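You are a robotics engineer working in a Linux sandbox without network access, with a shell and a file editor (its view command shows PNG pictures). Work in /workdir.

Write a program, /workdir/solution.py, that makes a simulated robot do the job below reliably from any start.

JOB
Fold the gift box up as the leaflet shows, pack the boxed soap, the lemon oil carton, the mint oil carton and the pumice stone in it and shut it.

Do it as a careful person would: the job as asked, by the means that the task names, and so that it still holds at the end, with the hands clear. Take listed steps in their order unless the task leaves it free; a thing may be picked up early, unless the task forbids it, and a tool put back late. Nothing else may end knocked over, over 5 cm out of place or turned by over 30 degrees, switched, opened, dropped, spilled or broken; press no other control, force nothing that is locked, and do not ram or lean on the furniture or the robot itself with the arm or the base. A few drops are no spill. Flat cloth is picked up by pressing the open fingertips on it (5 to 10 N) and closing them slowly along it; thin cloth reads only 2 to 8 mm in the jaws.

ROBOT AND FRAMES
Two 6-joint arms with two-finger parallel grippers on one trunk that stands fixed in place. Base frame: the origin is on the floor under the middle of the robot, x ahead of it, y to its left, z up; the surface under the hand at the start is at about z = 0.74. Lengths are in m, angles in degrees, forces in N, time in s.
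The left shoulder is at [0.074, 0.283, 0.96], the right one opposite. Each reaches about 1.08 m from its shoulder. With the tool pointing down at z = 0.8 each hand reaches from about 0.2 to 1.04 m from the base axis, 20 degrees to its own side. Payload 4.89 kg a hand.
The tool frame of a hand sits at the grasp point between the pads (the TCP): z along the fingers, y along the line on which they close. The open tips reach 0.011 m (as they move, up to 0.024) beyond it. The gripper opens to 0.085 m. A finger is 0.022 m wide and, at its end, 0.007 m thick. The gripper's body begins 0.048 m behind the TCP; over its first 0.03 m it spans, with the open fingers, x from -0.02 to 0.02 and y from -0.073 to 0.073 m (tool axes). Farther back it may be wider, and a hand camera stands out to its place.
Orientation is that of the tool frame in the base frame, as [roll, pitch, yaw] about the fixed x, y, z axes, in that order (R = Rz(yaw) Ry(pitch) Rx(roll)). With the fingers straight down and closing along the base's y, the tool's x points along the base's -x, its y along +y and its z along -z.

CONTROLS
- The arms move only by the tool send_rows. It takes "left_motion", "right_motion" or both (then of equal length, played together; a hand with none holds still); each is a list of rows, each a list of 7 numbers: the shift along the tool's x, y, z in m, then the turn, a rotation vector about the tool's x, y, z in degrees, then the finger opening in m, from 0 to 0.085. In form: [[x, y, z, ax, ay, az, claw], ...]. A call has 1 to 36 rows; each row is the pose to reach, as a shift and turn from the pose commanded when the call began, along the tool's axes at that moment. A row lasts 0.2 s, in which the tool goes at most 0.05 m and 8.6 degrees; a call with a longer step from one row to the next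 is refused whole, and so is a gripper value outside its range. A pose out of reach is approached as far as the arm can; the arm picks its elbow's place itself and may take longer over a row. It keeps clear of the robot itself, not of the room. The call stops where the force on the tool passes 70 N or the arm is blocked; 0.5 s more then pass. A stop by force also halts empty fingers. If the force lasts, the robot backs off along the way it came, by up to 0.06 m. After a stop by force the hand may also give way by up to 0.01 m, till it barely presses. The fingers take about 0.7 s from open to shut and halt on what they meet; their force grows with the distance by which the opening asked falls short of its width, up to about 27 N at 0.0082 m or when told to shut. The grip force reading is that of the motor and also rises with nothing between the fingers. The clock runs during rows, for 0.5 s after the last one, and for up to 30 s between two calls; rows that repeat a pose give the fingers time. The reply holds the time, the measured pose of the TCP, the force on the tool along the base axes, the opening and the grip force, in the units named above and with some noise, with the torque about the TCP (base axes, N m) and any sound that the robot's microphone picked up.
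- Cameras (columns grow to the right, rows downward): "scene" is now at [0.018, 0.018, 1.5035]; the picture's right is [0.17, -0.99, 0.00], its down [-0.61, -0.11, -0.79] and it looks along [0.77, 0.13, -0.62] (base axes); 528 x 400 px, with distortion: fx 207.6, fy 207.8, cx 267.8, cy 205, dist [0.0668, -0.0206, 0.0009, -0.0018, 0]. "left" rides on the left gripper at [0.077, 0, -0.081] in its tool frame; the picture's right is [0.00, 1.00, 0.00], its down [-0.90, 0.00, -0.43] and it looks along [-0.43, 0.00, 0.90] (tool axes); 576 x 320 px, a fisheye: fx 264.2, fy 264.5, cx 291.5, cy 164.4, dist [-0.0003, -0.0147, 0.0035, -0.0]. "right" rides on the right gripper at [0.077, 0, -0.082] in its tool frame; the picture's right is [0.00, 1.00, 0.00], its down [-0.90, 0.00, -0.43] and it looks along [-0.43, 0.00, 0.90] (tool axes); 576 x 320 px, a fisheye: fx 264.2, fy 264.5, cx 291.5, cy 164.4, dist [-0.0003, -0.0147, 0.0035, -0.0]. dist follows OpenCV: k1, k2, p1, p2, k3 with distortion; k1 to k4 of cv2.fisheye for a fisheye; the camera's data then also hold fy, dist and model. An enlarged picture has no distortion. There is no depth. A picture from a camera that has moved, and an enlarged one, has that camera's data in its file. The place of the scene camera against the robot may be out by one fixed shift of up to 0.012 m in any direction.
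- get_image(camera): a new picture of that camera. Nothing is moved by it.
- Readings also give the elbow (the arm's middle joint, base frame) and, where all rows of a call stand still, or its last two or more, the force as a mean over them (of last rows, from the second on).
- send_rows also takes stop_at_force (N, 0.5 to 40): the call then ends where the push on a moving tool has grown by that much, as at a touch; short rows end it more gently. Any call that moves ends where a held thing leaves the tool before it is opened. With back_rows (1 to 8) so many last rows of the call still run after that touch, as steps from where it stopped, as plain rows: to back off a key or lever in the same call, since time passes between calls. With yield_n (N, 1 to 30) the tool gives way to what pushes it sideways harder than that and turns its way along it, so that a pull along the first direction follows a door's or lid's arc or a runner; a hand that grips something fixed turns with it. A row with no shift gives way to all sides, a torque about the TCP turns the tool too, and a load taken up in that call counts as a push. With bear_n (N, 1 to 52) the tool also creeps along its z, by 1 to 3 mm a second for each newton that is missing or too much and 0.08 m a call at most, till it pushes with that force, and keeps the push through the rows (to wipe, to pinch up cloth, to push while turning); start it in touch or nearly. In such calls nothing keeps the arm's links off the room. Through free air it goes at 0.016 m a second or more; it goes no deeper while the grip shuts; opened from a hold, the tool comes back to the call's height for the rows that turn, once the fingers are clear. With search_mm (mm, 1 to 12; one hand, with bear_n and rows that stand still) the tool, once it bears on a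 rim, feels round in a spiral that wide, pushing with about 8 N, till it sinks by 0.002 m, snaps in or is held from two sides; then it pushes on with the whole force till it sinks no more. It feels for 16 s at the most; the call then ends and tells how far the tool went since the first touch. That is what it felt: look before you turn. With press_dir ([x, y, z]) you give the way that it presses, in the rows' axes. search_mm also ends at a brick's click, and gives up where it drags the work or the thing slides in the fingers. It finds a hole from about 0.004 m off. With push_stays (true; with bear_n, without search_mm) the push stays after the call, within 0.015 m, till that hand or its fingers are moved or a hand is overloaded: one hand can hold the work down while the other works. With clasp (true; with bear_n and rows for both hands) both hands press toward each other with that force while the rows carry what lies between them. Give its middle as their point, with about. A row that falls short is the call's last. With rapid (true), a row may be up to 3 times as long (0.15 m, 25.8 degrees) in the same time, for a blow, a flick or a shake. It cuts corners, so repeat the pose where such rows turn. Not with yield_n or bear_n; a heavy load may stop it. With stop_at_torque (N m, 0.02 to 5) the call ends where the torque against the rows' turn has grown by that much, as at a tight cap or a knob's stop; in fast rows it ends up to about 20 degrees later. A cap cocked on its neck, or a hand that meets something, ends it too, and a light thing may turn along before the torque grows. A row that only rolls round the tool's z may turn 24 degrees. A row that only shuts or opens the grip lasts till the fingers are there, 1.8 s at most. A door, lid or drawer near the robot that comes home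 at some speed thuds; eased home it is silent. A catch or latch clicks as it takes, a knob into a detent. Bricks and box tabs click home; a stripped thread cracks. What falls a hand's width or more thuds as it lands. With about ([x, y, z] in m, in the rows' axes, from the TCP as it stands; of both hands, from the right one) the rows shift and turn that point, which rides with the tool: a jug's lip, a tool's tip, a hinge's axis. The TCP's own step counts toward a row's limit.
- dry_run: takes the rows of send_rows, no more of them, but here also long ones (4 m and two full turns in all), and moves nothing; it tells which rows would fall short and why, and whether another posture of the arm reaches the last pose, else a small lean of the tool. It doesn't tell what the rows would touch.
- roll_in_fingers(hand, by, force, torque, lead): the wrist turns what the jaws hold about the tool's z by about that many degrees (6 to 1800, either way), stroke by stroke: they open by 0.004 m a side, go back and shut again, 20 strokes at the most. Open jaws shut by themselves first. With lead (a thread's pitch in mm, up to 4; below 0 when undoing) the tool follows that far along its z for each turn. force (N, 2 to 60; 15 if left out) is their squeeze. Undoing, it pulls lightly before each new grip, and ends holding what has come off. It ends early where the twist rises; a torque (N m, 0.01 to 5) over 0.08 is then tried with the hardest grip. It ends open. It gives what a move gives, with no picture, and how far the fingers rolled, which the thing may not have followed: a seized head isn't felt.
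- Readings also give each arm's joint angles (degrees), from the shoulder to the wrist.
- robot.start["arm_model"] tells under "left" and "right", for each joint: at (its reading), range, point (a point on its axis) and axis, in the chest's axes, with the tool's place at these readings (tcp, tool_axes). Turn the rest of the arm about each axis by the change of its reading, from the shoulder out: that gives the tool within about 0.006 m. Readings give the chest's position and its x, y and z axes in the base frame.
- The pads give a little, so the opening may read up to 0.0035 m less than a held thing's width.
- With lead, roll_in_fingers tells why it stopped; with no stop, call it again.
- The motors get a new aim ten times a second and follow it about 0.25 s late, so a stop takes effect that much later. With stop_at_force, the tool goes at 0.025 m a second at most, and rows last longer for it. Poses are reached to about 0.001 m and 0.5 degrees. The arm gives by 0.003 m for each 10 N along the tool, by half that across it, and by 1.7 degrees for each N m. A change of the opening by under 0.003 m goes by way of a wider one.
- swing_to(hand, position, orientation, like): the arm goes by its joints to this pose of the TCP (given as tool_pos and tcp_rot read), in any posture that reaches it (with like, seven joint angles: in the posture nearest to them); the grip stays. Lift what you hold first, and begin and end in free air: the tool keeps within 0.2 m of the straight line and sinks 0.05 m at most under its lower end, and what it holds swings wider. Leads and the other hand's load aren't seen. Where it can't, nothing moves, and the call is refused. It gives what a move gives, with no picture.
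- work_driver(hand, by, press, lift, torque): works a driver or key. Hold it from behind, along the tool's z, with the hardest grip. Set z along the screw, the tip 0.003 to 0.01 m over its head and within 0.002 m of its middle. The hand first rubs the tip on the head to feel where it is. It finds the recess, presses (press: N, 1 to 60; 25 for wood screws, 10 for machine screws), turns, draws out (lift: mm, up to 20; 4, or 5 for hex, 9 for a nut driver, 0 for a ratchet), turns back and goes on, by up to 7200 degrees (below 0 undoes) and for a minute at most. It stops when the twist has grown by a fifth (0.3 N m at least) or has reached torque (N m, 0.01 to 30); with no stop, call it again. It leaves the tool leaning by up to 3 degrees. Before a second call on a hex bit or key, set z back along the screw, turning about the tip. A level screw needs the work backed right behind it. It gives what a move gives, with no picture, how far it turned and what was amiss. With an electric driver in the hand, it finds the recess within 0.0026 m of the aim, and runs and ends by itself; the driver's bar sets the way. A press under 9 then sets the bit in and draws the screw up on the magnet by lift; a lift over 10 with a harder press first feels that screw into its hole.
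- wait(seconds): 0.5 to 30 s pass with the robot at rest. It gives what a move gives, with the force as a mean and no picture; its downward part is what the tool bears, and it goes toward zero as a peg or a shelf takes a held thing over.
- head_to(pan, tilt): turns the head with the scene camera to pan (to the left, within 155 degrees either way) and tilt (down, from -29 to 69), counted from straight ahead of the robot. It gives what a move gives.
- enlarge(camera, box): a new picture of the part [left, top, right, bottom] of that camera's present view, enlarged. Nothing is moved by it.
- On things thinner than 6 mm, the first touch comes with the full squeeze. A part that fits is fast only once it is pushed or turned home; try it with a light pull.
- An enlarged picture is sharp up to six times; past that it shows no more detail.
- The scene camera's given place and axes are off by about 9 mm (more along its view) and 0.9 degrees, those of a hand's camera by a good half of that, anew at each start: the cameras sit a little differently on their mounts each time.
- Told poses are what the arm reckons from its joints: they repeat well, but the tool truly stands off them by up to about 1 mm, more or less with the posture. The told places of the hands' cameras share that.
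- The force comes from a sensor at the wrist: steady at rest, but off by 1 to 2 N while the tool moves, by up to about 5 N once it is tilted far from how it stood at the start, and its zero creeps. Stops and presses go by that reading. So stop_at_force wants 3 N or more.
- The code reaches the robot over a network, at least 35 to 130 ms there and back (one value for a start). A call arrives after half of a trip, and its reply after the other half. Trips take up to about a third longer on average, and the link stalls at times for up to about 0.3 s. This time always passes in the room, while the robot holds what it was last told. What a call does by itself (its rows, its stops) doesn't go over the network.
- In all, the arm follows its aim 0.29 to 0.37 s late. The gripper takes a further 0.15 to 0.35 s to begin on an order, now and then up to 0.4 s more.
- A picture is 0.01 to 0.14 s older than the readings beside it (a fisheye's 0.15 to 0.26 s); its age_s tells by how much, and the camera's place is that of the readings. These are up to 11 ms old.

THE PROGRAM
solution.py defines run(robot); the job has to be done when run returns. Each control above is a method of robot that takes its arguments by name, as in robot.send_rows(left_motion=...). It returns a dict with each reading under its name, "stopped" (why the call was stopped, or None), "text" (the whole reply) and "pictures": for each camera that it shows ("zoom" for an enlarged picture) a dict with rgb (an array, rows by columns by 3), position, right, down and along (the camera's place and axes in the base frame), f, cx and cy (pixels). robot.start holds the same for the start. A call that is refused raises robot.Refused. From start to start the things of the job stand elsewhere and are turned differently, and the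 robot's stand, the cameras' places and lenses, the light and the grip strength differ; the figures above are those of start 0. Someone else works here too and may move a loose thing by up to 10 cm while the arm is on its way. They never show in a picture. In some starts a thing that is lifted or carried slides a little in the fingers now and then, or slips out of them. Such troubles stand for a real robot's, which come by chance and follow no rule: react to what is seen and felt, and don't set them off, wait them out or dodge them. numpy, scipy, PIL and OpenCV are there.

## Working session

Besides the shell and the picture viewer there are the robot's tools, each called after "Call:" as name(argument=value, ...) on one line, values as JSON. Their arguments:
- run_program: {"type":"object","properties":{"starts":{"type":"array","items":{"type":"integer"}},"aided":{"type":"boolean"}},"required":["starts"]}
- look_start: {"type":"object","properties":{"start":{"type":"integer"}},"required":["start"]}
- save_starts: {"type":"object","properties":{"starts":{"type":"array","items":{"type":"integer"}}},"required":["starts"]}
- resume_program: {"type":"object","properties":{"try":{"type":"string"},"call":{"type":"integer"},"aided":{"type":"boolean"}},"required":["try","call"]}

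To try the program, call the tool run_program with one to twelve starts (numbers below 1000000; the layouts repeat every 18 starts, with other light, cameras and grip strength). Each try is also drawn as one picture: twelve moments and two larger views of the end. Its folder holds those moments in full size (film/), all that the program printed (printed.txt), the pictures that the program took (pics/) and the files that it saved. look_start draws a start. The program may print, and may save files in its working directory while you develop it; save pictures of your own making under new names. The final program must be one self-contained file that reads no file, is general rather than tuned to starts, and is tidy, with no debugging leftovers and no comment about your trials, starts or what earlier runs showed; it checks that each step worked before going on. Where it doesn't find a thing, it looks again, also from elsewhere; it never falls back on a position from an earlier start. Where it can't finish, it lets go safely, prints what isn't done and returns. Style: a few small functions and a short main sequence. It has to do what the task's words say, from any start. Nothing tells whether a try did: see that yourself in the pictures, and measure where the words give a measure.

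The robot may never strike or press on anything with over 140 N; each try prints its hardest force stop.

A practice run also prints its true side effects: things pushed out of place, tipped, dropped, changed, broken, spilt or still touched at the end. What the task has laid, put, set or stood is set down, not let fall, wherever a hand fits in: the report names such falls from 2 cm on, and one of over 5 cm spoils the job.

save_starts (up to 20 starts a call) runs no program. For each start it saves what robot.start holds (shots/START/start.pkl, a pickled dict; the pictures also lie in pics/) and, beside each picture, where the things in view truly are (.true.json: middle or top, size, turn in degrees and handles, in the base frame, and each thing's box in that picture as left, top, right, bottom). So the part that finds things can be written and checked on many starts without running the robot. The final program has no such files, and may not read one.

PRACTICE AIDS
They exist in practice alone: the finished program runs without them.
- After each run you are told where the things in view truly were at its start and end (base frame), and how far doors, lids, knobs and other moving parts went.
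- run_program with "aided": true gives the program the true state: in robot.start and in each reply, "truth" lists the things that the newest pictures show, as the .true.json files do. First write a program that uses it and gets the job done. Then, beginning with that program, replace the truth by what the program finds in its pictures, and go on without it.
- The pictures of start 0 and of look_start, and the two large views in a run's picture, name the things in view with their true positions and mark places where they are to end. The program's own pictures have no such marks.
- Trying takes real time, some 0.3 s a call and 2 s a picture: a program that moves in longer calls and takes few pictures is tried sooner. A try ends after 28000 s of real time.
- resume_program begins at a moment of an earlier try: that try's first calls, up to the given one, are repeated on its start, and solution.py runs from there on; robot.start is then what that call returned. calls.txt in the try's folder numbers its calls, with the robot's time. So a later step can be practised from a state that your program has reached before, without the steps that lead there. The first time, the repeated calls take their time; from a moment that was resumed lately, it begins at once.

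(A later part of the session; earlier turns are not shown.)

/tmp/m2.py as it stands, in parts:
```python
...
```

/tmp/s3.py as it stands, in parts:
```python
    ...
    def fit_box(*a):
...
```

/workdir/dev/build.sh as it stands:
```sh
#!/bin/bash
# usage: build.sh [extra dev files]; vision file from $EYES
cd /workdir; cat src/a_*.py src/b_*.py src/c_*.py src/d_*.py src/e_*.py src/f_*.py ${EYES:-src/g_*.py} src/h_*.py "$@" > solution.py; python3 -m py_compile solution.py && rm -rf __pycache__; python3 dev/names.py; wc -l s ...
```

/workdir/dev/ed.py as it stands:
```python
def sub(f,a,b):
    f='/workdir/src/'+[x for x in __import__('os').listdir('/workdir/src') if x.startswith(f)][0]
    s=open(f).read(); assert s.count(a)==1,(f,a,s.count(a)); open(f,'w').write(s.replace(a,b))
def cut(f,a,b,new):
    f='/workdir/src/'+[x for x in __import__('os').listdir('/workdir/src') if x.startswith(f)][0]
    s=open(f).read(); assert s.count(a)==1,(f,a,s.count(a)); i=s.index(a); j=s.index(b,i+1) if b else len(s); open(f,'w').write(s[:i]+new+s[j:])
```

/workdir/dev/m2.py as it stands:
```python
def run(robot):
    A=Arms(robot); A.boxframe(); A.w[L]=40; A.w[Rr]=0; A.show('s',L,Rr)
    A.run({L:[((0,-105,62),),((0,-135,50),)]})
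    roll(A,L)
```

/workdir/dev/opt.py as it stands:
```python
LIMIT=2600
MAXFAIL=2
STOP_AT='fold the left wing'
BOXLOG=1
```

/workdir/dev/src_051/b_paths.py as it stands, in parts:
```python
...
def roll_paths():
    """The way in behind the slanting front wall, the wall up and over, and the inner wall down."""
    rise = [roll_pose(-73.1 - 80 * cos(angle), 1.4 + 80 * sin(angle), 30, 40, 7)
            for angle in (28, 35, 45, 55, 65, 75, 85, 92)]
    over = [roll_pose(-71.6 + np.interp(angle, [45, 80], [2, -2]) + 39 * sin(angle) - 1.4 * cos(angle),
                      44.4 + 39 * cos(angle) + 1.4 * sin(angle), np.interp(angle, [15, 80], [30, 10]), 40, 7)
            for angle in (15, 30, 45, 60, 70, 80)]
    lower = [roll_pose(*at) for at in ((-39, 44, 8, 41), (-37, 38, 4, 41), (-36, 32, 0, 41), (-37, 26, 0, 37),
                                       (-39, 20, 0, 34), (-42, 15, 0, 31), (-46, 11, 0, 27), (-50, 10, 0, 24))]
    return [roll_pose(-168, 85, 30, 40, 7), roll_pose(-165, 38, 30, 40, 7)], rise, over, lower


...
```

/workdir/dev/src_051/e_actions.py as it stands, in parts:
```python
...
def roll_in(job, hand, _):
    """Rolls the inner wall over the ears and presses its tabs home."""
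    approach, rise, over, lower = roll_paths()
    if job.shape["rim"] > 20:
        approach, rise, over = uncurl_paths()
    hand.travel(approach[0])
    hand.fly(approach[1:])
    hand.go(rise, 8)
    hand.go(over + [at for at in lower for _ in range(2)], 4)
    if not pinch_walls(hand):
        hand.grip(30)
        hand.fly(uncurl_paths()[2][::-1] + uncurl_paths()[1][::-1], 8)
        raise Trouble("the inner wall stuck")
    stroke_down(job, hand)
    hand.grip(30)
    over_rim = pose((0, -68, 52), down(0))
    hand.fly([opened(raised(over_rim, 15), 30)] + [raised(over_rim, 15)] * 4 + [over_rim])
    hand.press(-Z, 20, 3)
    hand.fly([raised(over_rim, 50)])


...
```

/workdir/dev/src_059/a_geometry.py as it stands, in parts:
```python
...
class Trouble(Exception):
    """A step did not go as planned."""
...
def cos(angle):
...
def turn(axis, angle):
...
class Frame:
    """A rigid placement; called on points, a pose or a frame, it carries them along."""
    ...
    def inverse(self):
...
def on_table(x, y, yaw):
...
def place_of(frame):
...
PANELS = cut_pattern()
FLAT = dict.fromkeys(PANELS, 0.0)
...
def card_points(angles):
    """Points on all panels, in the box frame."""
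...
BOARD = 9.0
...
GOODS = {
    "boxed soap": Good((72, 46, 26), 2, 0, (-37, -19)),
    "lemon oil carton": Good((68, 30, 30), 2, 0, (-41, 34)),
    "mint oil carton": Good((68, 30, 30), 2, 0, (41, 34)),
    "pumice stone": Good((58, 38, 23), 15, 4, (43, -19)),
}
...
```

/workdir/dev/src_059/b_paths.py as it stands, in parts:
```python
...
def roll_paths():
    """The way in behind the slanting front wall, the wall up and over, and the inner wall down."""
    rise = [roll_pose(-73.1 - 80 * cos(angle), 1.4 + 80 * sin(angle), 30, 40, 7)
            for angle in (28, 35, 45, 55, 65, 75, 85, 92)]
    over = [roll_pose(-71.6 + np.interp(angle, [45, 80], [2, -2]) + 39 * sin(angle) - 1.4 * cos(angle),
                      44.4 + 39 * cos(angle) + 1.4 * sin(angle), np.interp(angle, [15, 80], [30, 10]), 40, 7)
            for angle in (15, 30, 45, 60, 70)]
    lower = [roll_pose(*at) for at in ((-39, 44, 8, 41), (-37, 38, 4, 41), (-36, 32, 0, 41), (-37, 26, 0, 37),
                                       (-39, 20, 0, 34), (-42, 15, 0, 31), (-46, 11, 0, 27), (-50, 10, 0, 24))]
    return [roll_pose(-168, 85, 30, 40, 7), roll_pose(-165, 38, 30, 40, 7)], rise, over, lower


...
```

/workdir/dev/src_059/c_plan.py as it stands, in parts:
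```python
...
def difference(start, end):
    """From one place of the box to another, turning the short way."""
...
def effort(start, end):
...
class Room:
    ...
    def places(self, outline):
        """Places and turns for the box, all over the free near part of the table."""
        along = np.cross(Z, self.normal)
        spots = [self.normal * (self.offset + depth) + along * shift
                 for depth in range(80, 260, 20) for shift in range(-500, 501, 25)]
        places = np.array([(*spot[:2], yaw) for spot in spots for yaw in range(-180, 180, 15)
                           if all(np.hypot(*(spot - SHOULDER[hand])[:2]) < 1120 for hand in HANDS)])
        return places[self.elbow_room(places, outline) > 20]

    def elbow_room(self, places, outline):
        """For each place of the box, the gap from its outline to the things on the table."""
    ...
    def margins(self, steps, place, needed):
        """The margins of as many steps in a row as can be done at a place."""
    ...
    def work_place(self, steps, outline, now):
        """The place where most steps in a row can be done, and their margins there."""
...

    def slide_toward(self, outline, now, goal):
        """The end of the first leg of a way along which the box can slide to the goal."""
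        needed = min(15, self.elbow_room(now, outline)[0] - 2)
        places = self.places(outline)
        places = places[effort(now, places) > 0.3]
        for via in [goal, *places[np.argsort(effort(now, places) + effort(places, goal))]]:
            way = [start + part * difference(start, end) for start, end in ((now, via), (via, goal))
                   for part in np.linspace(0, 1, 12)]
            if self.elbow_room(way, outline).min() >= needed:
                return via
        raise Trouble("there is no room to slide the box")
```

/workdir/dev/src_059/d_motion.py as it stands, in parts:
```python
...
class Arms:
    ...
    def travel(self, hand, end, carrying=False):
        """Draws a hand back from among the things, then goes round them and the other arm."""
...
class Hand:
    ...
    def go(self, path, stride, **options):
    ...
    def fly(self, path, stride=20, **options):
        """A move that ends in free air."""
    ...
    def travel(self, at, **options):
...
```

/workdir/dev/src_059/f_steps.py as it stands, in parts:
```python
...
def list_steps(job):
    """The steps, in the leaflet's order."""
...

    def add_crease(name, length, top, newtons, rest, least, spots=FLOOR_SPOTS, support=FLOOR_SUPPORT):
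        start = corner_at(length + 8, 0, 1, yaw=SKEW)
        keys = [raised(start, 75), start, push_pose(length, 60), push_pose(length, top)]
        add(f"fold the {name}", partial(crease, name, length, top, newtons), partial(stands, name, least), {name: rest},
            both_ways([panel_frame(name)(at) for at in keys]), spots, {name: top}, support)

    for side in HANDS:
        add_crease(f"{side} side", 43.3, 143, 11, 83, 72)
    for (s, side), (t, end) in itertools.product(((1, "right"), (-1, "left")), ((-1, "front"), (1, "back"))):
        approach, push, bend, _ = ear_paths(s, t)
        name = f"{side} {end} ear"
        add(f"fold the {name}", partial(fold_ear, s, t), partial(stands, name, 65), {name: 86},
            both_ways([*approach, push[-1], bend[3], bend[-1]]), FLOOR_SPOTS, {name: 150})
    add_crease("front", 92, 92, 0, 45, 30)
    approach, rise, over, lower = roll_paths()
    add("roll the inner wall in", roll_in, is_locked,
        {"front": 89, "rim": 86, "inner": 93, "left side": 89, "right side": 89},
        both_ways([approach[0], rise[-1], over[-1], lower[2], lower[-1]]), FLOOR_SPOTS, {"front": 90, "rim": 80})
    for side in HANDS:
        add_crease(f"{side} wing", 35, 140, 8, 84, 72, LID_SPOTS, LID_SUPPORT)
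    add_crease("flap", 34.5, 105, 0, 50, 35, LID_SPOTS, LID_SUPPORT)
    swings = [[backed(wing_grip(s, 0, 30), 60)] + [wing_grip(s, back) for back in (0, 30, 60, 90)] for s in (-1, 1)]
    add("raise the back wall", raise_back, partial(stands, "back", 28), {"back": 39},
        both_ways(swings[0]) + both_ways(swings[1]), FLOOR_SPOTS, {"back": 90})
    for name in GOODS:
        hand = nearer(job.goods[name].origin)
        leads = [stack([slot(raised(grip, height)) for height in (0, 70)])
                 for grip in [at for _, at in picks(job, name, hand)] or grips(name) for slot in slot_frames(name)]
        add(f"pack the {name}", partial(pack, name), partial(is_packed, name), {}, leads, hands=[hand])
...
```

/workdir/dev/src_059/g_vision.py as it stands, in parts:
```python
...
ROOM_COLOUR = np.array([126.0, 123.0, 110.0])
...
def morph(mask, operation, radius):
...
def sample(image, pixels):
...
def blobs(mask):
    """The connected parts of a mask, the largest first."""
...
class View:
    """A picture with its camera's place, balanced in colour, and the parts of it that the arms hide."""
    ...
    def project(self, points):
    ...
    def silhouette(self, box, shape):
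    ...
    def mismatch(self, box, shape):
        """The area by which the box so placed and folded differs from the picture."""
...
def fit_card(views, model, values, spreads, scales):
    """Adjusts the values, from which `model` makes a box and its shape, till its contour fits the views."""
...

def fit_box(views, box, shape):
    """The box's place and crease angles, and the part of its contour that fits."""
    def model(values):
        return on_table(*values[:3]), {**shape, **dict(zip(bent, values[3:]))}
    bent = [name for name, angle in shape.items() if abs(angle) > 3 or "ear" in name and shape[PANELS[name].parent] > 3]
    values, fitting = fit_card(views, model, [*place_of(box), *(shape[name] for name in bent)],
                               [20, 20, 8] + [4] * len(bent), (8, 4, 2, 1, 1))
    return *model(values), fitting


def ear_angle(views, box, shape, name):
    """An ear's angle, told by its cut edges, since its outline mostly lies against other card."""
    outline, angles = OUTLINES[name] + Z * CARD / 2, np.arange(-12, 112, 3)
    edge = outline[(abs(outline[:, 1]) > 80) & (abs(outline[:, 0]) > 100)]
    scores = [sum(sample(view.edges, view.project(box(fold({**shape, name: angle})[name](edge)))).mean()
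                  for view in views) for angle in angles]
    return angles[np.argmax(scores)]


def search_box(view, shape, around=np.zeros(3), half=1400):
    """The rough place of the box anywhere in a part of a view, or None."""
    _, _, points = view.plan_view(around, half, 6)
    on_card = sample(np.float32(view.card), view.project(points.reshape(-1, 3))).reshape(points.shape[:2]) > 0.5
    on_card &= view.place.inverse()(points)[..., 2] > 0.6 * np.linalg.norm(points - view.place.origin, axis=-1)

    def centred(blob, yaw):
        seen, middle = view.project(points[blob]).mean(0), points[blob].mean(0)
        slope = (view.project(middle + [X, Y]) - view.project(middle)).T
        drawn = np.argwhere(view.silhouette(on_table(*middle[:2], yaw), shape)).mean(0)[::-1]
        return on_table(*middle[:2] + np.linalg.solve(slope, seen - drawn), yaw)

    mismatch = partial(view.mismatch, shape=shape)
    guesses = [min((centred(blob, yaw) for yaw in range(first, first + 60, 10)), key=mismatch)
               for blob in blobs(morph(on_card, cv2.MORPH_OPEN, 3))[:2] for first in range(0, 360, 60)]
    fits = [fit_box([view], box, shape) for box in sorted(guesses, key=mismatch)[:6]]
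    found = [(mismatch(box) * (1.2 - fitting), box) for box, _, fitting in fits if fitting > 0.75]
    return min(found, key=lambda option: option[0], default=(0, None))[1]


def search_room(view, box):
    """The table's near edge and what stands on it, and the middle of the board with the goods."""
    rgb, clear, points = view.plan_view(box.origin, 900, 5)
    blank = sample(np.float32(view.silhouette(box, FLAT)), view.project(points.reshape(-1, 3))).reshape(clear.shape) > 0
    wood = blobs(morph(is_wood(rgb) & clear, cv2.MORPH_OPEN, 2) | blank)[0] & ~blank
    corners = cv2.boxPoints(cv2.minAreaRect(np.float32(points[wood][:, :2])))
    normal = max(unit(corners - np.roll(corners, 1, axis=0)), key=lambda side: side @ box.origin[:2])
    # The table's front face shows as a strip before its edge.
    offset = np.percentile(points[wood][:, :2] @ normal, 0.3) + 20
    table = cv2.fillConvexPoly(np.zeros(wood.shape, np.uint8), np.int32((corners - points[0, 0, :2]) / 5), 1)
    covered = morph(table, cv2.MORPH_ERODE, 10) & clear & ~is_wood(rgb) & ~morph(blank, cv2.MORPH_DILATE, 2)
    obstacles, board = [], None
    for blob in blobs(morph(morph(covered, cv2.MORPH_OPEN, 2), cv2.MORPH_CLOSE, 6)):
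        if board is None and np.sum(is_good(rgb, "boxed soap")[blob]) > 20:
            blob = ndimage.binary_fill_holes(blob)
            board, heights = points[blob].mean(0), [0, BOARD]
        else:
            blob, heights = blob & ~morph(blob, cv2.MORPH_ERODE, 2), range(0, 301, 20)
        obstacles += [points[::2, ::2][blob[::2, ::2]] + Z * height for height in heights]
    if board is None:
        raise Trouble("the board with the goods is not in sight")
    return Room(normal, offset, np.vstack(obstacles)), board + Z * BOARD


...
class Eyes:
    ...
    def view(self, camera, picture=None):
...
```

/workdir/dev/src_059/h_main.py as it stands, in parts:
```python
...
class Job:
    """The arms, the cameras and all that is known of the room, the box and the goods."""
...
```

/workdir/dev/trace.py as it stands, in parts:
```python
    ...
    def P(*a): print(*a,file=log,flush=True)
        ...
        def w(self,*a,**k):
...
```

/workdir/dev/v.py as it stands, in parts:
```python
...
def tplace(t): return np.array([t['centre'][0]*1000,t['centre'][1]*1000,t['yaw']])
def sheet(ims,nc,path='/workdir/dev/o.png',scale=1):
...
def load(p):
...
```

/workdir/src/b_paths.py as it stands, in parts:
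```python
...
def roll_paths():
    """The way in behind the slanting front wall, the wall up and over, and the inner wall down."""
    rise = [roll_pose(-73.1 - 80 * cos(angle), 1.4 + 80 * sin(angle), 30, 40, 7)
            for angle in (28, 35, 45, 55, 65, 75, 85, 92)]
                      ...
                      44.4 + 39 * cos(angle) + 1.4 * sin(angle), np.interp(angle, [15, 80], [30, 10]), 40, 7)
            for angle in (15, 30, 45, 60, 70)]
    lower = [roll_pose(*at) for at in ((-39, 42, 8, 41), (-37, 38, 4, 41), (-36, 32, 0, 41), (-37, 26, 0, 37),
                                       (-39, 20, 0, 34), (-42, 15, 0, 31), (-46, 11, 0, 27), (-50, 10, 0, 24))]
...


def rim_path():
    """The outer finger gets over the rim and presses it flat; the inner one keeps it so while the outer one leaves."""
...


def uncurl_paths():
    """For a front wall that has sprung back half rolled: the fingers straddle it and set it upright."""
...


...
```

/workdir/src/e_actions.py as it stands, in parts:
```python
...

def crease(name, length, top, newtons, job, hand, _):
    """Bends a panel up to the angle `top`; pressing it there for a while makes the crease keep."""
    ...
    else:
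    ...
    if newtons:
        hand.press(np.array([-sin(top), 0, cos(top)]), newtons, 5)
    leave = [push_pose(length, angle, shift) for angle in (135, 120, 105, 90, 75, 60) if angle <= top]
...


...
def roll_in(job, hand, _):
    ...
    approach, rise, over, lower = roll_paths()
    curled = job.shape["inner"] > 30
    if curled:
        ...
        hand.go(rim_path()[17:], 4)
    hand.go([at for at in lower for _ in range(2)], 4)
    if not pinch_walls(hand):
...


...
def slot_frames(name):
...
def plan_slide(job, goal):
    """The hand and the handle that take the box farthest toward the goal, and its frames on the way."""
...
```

View /workdir/dev/o.png

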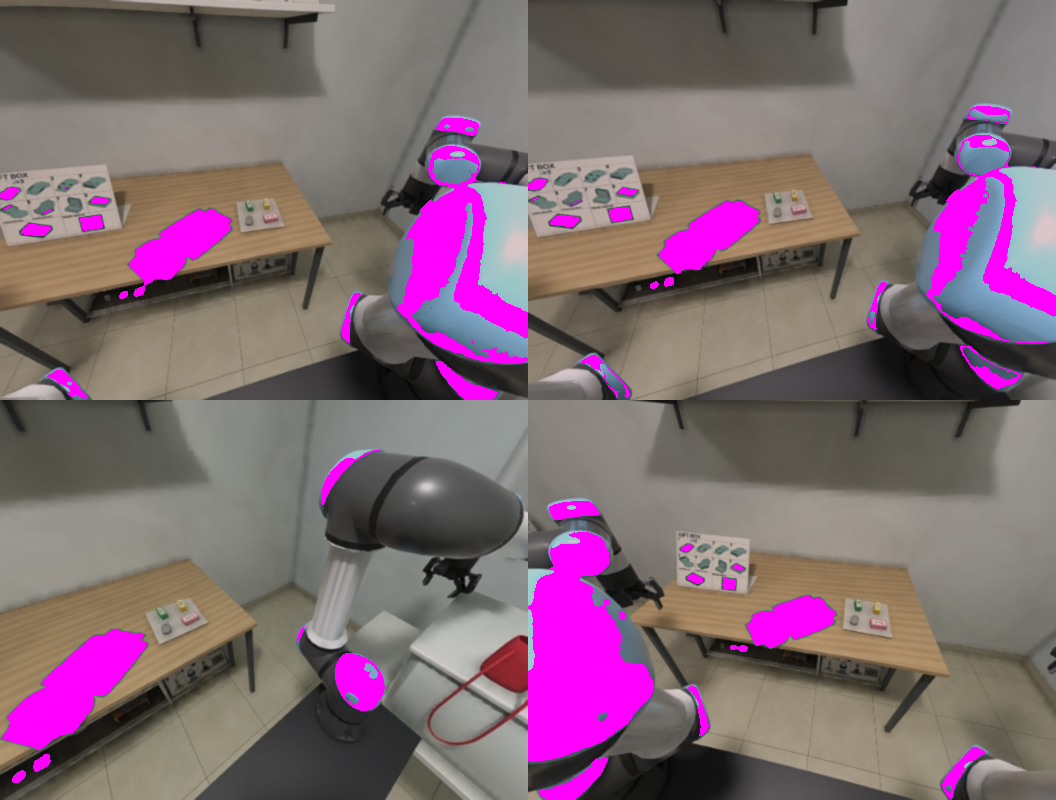

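```bash
cd /workdir; cat > /tmp/e.py <<'EOF'
exec(open('/workdir/dev/ed.py').read())
# roll back to the plain roll
cut('b','def rim_path():','def uncurl_paths():','')
sub('b',"(-39, 42, 8, 41)","(-39, 44, 8, 41)")
sub('b',"for angle in (15, 30, 45, 60, 70)]","for angle in (15, 30, 45, 60, 70, 80)]")
cut('e','''    curled = job.shape["inner"] > 30''','''    hand.go([at for at in lower''','''    if job.shape["rim"] > 20:
        approach, rise, over = uncurl_paths()
    hand.travel(approach[0])
    hand.fly(approach[1:])
    hand.go(rise, 8)
    hand.go(over, 4)
''')
# crease hold
sub('e','def crease(name, length, top, newtons, job, hand, _):','def crease(name, length, top, newtons, seconds, job, hand, _):')
sub('e','cos(top)]), newtons, 5)','cos(top)]), newtons, seconds)')
sub('f','def add_crease(name, length, top, newtons, rest, least,','def add_crease(name, length, top, push, rest, least,')
sub('f','partial(crease, name, length, top, newtons), partial(stands, name, least), {name: rest},','partial(crease, name, length, top, *push), partial(stands, name, least), {name: rest},')
sub('f','43.3, 143, 11, 83, 72)','43.3, 143, (11, 13), 86, 78)')
sub('f','"front", 92, 92, 0, 45, 30)','"front", 92, 92, (0, 0), 45, 30)')
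sub('f','35, 140, 8, 84, 72,','35, 140, (8, 5), 84, 72,')
sub('f','34.5, 105, 0, 50, 35,','34.5, 105, (0, 0), 50, 35,')
# search_box
cut('g','''    on_card = sample(np.float32(view.card), view.project(points''','''    mismatch = partial(view.mismatch''','''    pixels = np.float32(view.project(points))
    ahead = view.place.inverse()(points)[..., 2] > 0.6 * np.linalg.norm(points - view.place.origin, axis=-1)

    def laid_flat(mask):
        return (cv2.remap(np.uint8(mask), pixels, None, cv2.INTER_NEAREST) > 0) & ahead

    def centred(blob, yaw):
        middle = points[blob].mean(0)
        drawn = points[laid_flat(view.silhouette(on_table(*middle[:2], yaw), shape))]
        return on_table(*(2 * middle - np.vstack([middle, drawn]).mean(0))[:2], yaw)

''')
sub('g','blobs(morph(on_card, cv2.MORPH_OPEN, 3))[:2]','blobs(morph(laid_flat(view.card), cv2.MORPH_OPEN, 3))[:2]')
sub('g','fits = [fit_box([view], box, shape) for box in sorted(guesses, key=mismatch)[:6]]','fits = [fit_box([view], fit_box([view], box, shape)[0], shape) for box in sorted(guesses, key=mismatch)[:6]]')
# board
sub('g','''def search_room(view, box):''','''def whole_board(hidden, eye):
    """Points all over the board, corners included, from the points of the table that its top hides."""
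    top = (hidden + (eye - hidden) * BOARD / eye[2]) * [1, 1, 0]
    middle, size, yaw = cv2.minAreaRect(np.float32(top[:, :2]))
    grid = itertools.product(*(np.linspace(-1, 1, 28) * (side / 2 + 1) for side in size), [0])
    return on_table(*middle, yaw)(list(grid)) if max(size) < 285 else top


def search_room(view, box):''')
cut('g','''            blob = ndimage.binary_fill_holes(blob)''','''    if board is None:
        raise''','''            board = whole_board(points[ndimage.binary_fill_holes(blob)], view.place.origin)
            obstacles += [board, board + Z * BOARD]
        else:
            rim = points[::2, ::2][(blob & ~morph(blob, cv2.MORPH_ERODE, 2))[::2, ::2]]
            obstacles += [rim + Z * height for height in range(0, 301, 20)]
''')
sub('g','np.vstack(obstacles)), board + Z * BOARD','np.vstack(obstacles)), board.mean(0) + Z * BOARD')
# slide clearance
cut('c','    def slide_toward(self',None,'''    def can_slide(self, outline, stops, wanted):
        """Whether the box keeps this far from the things on a way from stop to stop, or gets there briskly."""
        way = np.vstack([np.linspace(start, start + difference(start, end), int(10 * effort(start, end)) + 2)
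                         for start, end in zip(stops, stops[1:])])
        room = self.elbow_room(way, outline)
        needed = np.minimum(*(room[end] - 2 + 25 * effort(way[end], way) for end in (0, -1)))
        return (room >= np.minimum(needed, wanted)).all()

    def slide_toward(self, outline, now, goal):
        """The end of the first leg of a way along which the box can slide to the goal."""
        places = self.places(outline)
        places = places[effort(now, places) > 0.3]
        places = places[np.argsort(effort(now, places) + effort(places, goal))]
        for wanted, count in ((32, 150), (20, 300), (10, len(places))):
            for via in [goal, *places[:count]]:
                if self.can_slide(outline, (now, via, goal), wanted):
                    return via
        raise Trouble("there is no room to slide the box")
''')
EOF
python3 /tmp/e.py; python3 /tmp/s3.py | grep -v '   '; python3 /tmp/m2.py | awk '{print $1,$5,$6,$14,$15,$16,$17,$18}' | cut -c1-70 | awk 'NR<=24'; cat > /tmp/s4.py <<'EOF'
exec(open('/workdir/dev/v.py').read())
bad=0
for p in sorted(glob.glob('runs/0[56]*/*_cal.pkl')):
    d=pickle.load(open(p,'rb')); c,l,a=d['views'][-1]
    v=View(c,l,np.zeros(6),ROOM_COLOUR/np.median(l['rgb'],(0,1)),a); t0=time.time()
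    b=search_box(v,FLAT); e=b and difference(tplace(d['truth']['gift box']),place_of(b))
    f=b and fit_box([v],b,FLAT)[2]
    if b is None or abs(e[2])>5 or f<0.85: print(p,e,f,time.time()-t0); bad+=1
print('bad',bad,time.time()-t0)
EOF
python3 /tmp/s4.py
```

```text
004 [147. 159. 141.]
None
008 [146. 159. 139.]
None
013 [150. 156. 139.]
None
018 [141. 152. 136.]
[819.5 143.3  38.6]
051_start18 [248. 240.] [ 4. 2. -3. 3.]
051_start20 [225. 261.] [-1. -4. -2. 0.] near
051_start21 [246. 242.] [-1. 1. -3. -2.] near
051_start22 [224. 252.] [ 1. 3. -0. -5.]
051_start23 [226. 262.] [-2. -3. -2. 1.] near
051_start24 [255. 224.] [ 1. -4. -0. 3.]
051_start25 [223. 244.] [-0. -0. -0. 0.] near
051_start26 [255. 227.] [-2. -3. -3. -2.] near
051_start27 [332. 311.] [-53. -44. 2. 0.] near
051_start29 [253. 223.] [-2. -5. 3. 1.] near
051_start30 [255. 227.] [-2. -5. -2. -1.] near
051_start31 [226. 248.] [-2. 2. 1. -4.] near
059_start19 [245. 228.] [-4. -0. -1. -4.] near
059_start28 [243. 225.] [-0. 0. -1. -2.] near
059_start32 [225. 252.] [-2. -4. -1. -0.] near
059_start33 [244. 234.] [-1. 3. 1. -5.] near
059_start34 [246. 230.] [-4. -2. -1. -0.] near
059_start35 [223. 249.] [-1. -0. -2. -1.] near
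059_start39 [247. 235.] [-1. -3. -7. -0.] near
059_start49 [224. 245.] [-2. -1. 0. -2.] near
059_start50 [227. 251.] [-3. -2. -4. -1.] near
059_start51 [237. 245.] [ 5. 0. -5. 0.]
059_start52 [243. 223.] [-2. 0. 0. -1.] near
059_start53 [226. 249.] [-0. 1. -2. -6.] near
runs/060_start38/023_cal.pkl [30.5 14.3 -1.4] 0.8449197860962567 0.8403551578521729
bad 1 0.8282456398010254
```

```bash
cd /workdir; cat > /tmp/s3.py <<'EOF'
exec(open('/workdir/dev/v.py').read())
def getv(run,n):
    j=json.load(open(f'runs/{run}/pics/{n}_scene.json')); j['rgb']=np.array(Image.open(f'runs/{run}/pics/{n}_scene.png').convert('RGB'))
    return View('scene',j,np.zeros(6),ROOM_COLOUR/np.median(j['rgb'],(0,1)),{})
for n in ('004','013'):
    v=getv('060_start38',n)
    of=fit_box; L=[]
    def fit_box(*a):
        r=of(*a); L.append((place_of(a[1]),place_of(r[0]),round(float(r[2]),2),round(v.mismatch(r[0],FLAT)))); return r
    b=search_box(v,FLAT); fit_box=of; print(b and place_of(b)); [print('   ',l) for l in L[1::2]]
EOF
python3 /tmp/s3.py
```

```text
None
    (array([ 769.1,  226.7, -143.2]), array([ 767.9,  225.7, -144.5]), 0.59, 386498)
    (array([ 766. ,  225.1, -124.5]), array([ 767.1,  228.7, -126.4]), 0.56, 393736)
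    (array([829. , 146.9,  39.2]), array([828.3, 146.5,  39. ]), 0.6, 399709)
    (array([848.4, 152.7,  53.7]), array([842.8, 148.7,  48. ]), 0.54, 413863)
    (array([818.3, 130. ,  -4.4]), array([832.5, 126.9,   2.2]), 0.34, 443139)
    (array([808.7, 232.9, 175.6]), array([ 802.5,  236.7, -177.5]), 0.26, 435557)
None
    (array([839.2, 145.6,  39.7]), array([837.4, 143.7,  39.4]), 0.52, 107557)
    (array([ 785.3,  218.3, -141. ]), array([ 781.9,  216.1, -142.9]), 0.51, 118638)
    (array([ 778.3,  217.6, -123.8]), array([ 778.3,  222.3, -125.2]), 0.43, 128351)
    (array([859.8, 149.3,  54.9]), array([856.7, 142.6,  52. ]), 0.45, 136036)
    (array([826.4, 140. , -10.6]), array([839. , 138. , -11.1]), 0.2, 227813)
    (array([823.3, 228. , 174.6]), array([819.6, 227.8, 177.5]), 0.18, 196423)
```

```bash
cd /workdir; cat > /tmp/e.py <<'EOF'
exec(open('/workdir/dev/ed.py').read())
cut('g','def fit_box(views, box, shape):','def ear_angle','''def fit_box(views, box, shape, height_doubt=0.001):
    """The box's place and crease angles, and the part of its contour that fits."""
    def model(values):
        return Frame(values[:3], turn(Z, values[3])), {**shape, **dict(zip(bent, values[4:]))}
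    bent = [name for name, angle in shape.items() if abs(angle) > 3 or "ear" in name and shape[PANELS[name].parent] > 3]
    values, fitting = fit_card(views, model, [*box.origin, place_of(box)[2], *(shape[name] for name in bent)],
                               [20, 20, height_doubt, 8] + [4] * len(bent), (8, 4, 2, 1, 1))
    return *model(values), fitting


''')
cut('g','''    mismatch = partial(view.mismatch''','def whole_board','''    def fitted(box):
        """The camera's distance may be out, so the box may seem to hover; it is then set down along the sight."""
        for _ in range(3):
            box, _, fitting = fit_box([view], box, shape, 20)
        sight = box.origin - view.place.origin
        return fitting, on_table(*(box.origin - sight * box.origin[2] / sight[2])[:2], place_of(box)[2])

    mismatch = partial(view.mismatch, shape=shape)
    guesses = [min((centred(blob, yaw) for yaw in range(first, first + 60, 10)), key=mismatch)
               for blob in blobs(morph(laid_flat(view.card), cv2.MORPH_OPEN, 3))[:2] for first in range(0, 360, 60)]
    fits = map(fitted, sorted(guesses, key=mismatch)[:6])
    found = [(mismatch(box) * (1.2 - fitting), box) for fitting, box in fits if fitting > 0.75]
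    return min(found, key=lambda option: option[0], default=(0, None))[1]


''')
EOF
python3 /tmp/e.py; sed -i 's/L\[1::2\]/L[2::3]/; s/(place_of(a\[1\]),place_of(r\[0\])/(r[0].origin,place_of(r[0])/' /tmp/s3.py; python3 /tmp/s3.py; sed -i 's/f<0.85/f<0.7/' /tmp/s4.py; python3 /tmp/s4.py
```

```text
[844.8 140.1  39.5]
    (array([728.7, 220.9,  39.8]), array([ 728.7,  220.9, -142.6]), 0.82, 346378)
    (array([731.1, 218.7,  37.6]), array([ 731.1,  218.7, -136.8]), 0.71, 350390)
    (array([797.7, 130.6,  43.4]), array([797.7, 130.6,  39.5]), 1.0, 362401)
    (array([798.9, 131. ,  42.3]), array([798.9, 131. ,  39.5]), 1.0, 363305)
    (array([839. , 128.5,   2.5]), array([839. , 128.5,   9.1]), 0.38, 440446)
    (array([793.8, 237.4,   4. ]), array([ 793.8,  237.4, -172.3]), 0.28, 423060)
[855.5 136.   39.7]
    (array([802.9, 123.7,  46.5]), array([802.9, 123.7,  39.7]), 1.0, 89702)
    (array([735.1, 214.4,  41.5]), array([ 735.1,  214.4, -142.6]), 0.68, 97593)
    (array([748.9, 213.1,  27.2]), array([ 748.9,  213.1, -130.3]), 0.52, 111189)
    (array([814.1, 128.4,  36.9]), array([814.1, 128.4,  43.4]), 0.84, 96529)
    (array([830.8, 129. ,  22.5]), array([830.8, 129. ,  -8. ]), 0.29, 225225)
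    (array([807.9, 231.1,   2.2]), array([ 807.9,  231.1, -177. ]), 0.21, 179492)
bad 0 1.0160956382751465
```

```bash
cd /workdir; nproc; cat > dev/plan_check.py <<'EOF'
exec(open('/workdir/dev/v.py').read())
from multiprocessing import Pool
def one(p):
    d=load(p); T=d['truth']; t0=time.process_time(); out=[]
    job=Job.__new__(Job); job.box=on_table(*tplace(T['gift box'])); job.shape=dict(FLAT)
    job.room,board=search_room(d['V'][-1],job.box)
    job.goods={n:Frame((*tplace(T[n])[:2],BOARD),turn(Z,T[n]['yaw'])) for n in GOODS}
    steps=list_steps(job)
    try:
        while steps:
            if not job.room.margins(steps[:1],place_of(job.box),6):
                outline=card_points(job.shape); goal,margins=job.room.work_place(steps,outline,place_of(job.box)); n=0; least=99
                for _ in range(8):
                    via=job.room.slide_toward(outline,place_of(job.box),goal); fr=plan_slide(job,via)[2]; job.box=fr[-1]; n+=1
                    least=min(least,job.room.elbow_room([place_of(f) for f in fr[len(fr)//4:]],outline).min())
                    if len(job.room.margins(steps,place_of(job.box),min(15,min(margins)-4)))>=len(margins) or effort(place_of(job.box),goal)<0.1: break
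                out.append(f"[{''.join(w[0] for w in steps[0].name.split())} x{n} gap{least:.0f} {len(margins)}st m{min(margins):.0f} @{goal[0]:.0f},{goal[1]:.0f},{goal[2]:.0f}]")
            s=steps.pop(0); job.shape.update(s.result)
            if s.name.startswith('pack'): n=s.name[9:]; job.goods[n]=job.box(slot_frames(n)[0])
    except Trouble as e: out.append(f'TROUBLE {steps[0].name}: {e}')
    return f"{p[5:16]} L{int(p.split('start')[1].split('/')[0])%18} {time.process_time()-t0:.0f}s "+' '.join(out)
by={}
for p in sorted(glob.glob('runs/0[456]*/*_cal.pkl')):
    if int(p[5:8])>=50: by[int(p.split('start')[1].split('/')[0])%18]=p
with Pool(int(os.cpu_count())) as P:
    for r in P.imap(one,[by[k] for k in sorted(by)]): print(r,flush=True)
EOF
time python3 dev/plan_check.py
```

```text
2
060_start36 L0 34s [ftrs x1 gap67 17st m20 @661,229,0]
060_start37 L1 29s [ftls x3 gap21 9st m20 @660,225,0] [ftrw x1 gap57 9st m20 @680,125,0]
060_start38 L2 41s [ftrs x1 gap36 17st m11 @664,200,0]
060_start39 L3 29s [ftrs x2 gap7 6st m14 @761,275,-105] [rtiwi x2 gap25 1st m18 @761,375,-180] [ftlw x2 gap27 3st m25 @921,275,90] [rtbw x1 gap34 7st m20 @761,175,0]
051_start22 L4 41s [ftrs x1 gap99 17st m19 @665,225,0]
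051_start23 L5 31s [ftrs x1 gap37 17st m20 @663,225,0]
051_start24 L6 40s [ftls x2 gap75 18st m19 @665,225,0]
051_start25 L7 26s [ftrs x1 gap35 8st m16 @665,175,-75] [ftrw x1 gap30 9st m17 @665,75,0]
051_start26 L8 39s [ftrbe x2 gap34 15st m24 @698,175,0]
051_start27 L9 44s [ftls x3 gap32 9st m18 @695,-242,-45] [ftrw x1 gap27 7st m11 @606,-330,-45] [stb x1 gap50 2st m30 @638,-327,30]
060_start28 L10 23s [ftrs x2 gap34 8st m12 @704,225,-90] [ftrw x1 gap76 9st m20 @704,200,0]
051_start29 L11 10s [ftlw x1 gap71 10st m30 @683,125,0]
051_start30 L12 65s [ftrs x1 gap99 17st m20 @660,225,0]
060_start49 L13 19s [ftrs x2 gap17 8st m19 @679,200,-75] [ftrw x1 gap42 9st m20 @659,175,0]
060_start50 L14 38s [ftrs x1 gap47 17st m12 @662,196,0]
059_start51 L15 25s [ftrs x1 gap35 17st m20 @663,230,0]
060_start34 L16 24s [ftls x3 gap38 9st m15 @662,228,0] [ftrw x1 gap33 9st m20 @663,53,0]
060_start53 L17 31s [ftrs x1 gap41 17st m11 @661,250,0]
real	5m11.786s
user	9m43.681s
sys	0m6.956s
```

```bash
cd /workdir; cat > /tmp/m3.py <<'EOF'
exec(open('/workdir/dev/v.py').read())
ims=[]
for p in ('060_start39','060_start21','051_start27'):
    d=load(glob.glob(f'runs/{p}/*_cal.pkl')[0]); v=d['V'][-1]; box=on_table(*tplace(d['truth']['gift box']))
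    room,_=search_room(v,box); m=v.rgb.copy(); m[~v.clear]*=0.6
    g=room.ground.data; px=np.int32(v.project(np.c_[g,0*g[:,0]])); m=cv2.resize(m,None,fx=2,fy=2)
    for q in np.int32(2*v.project(np.c_[g,0*g[:,0]])): cv2.circle(m,tuple(int(x) for x in q),1,(255,0,0),-1)
    ims.append(m[230:680,150:950])
sheet(ims,2)
EOF
python3 /tmp/m3.py
```

```text
(no output)
```

View /workdir/dev/o.png

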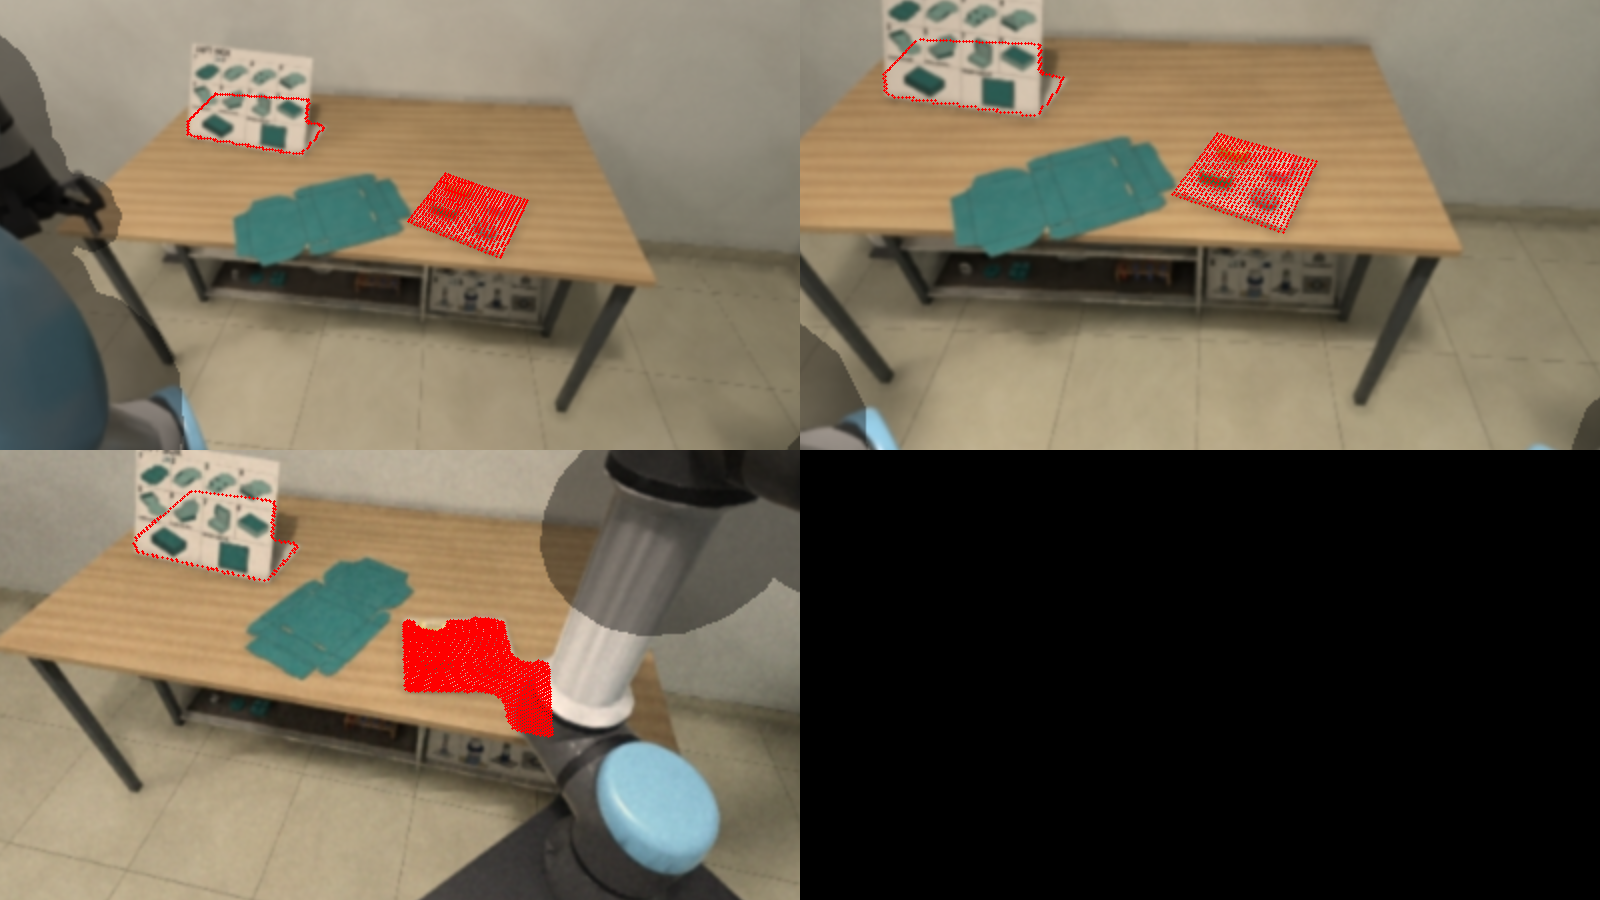

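```bash
cd /workdir; python3 - <<'EOF'
exec(open('/workdir/dev/ed.py').read())
sub('c','return places[self.elbow_room(places, outline) > 20]','return places[self.elbow_room(places, outline) > 15]')
EOF
printf "LIMIT=2600\nMAXFAIL=4\nBOXLOG=1\n" > dev/opt.py; dev/build.sh dev/opt.py dev/trace.py
```

```text
1830 solution.py
```

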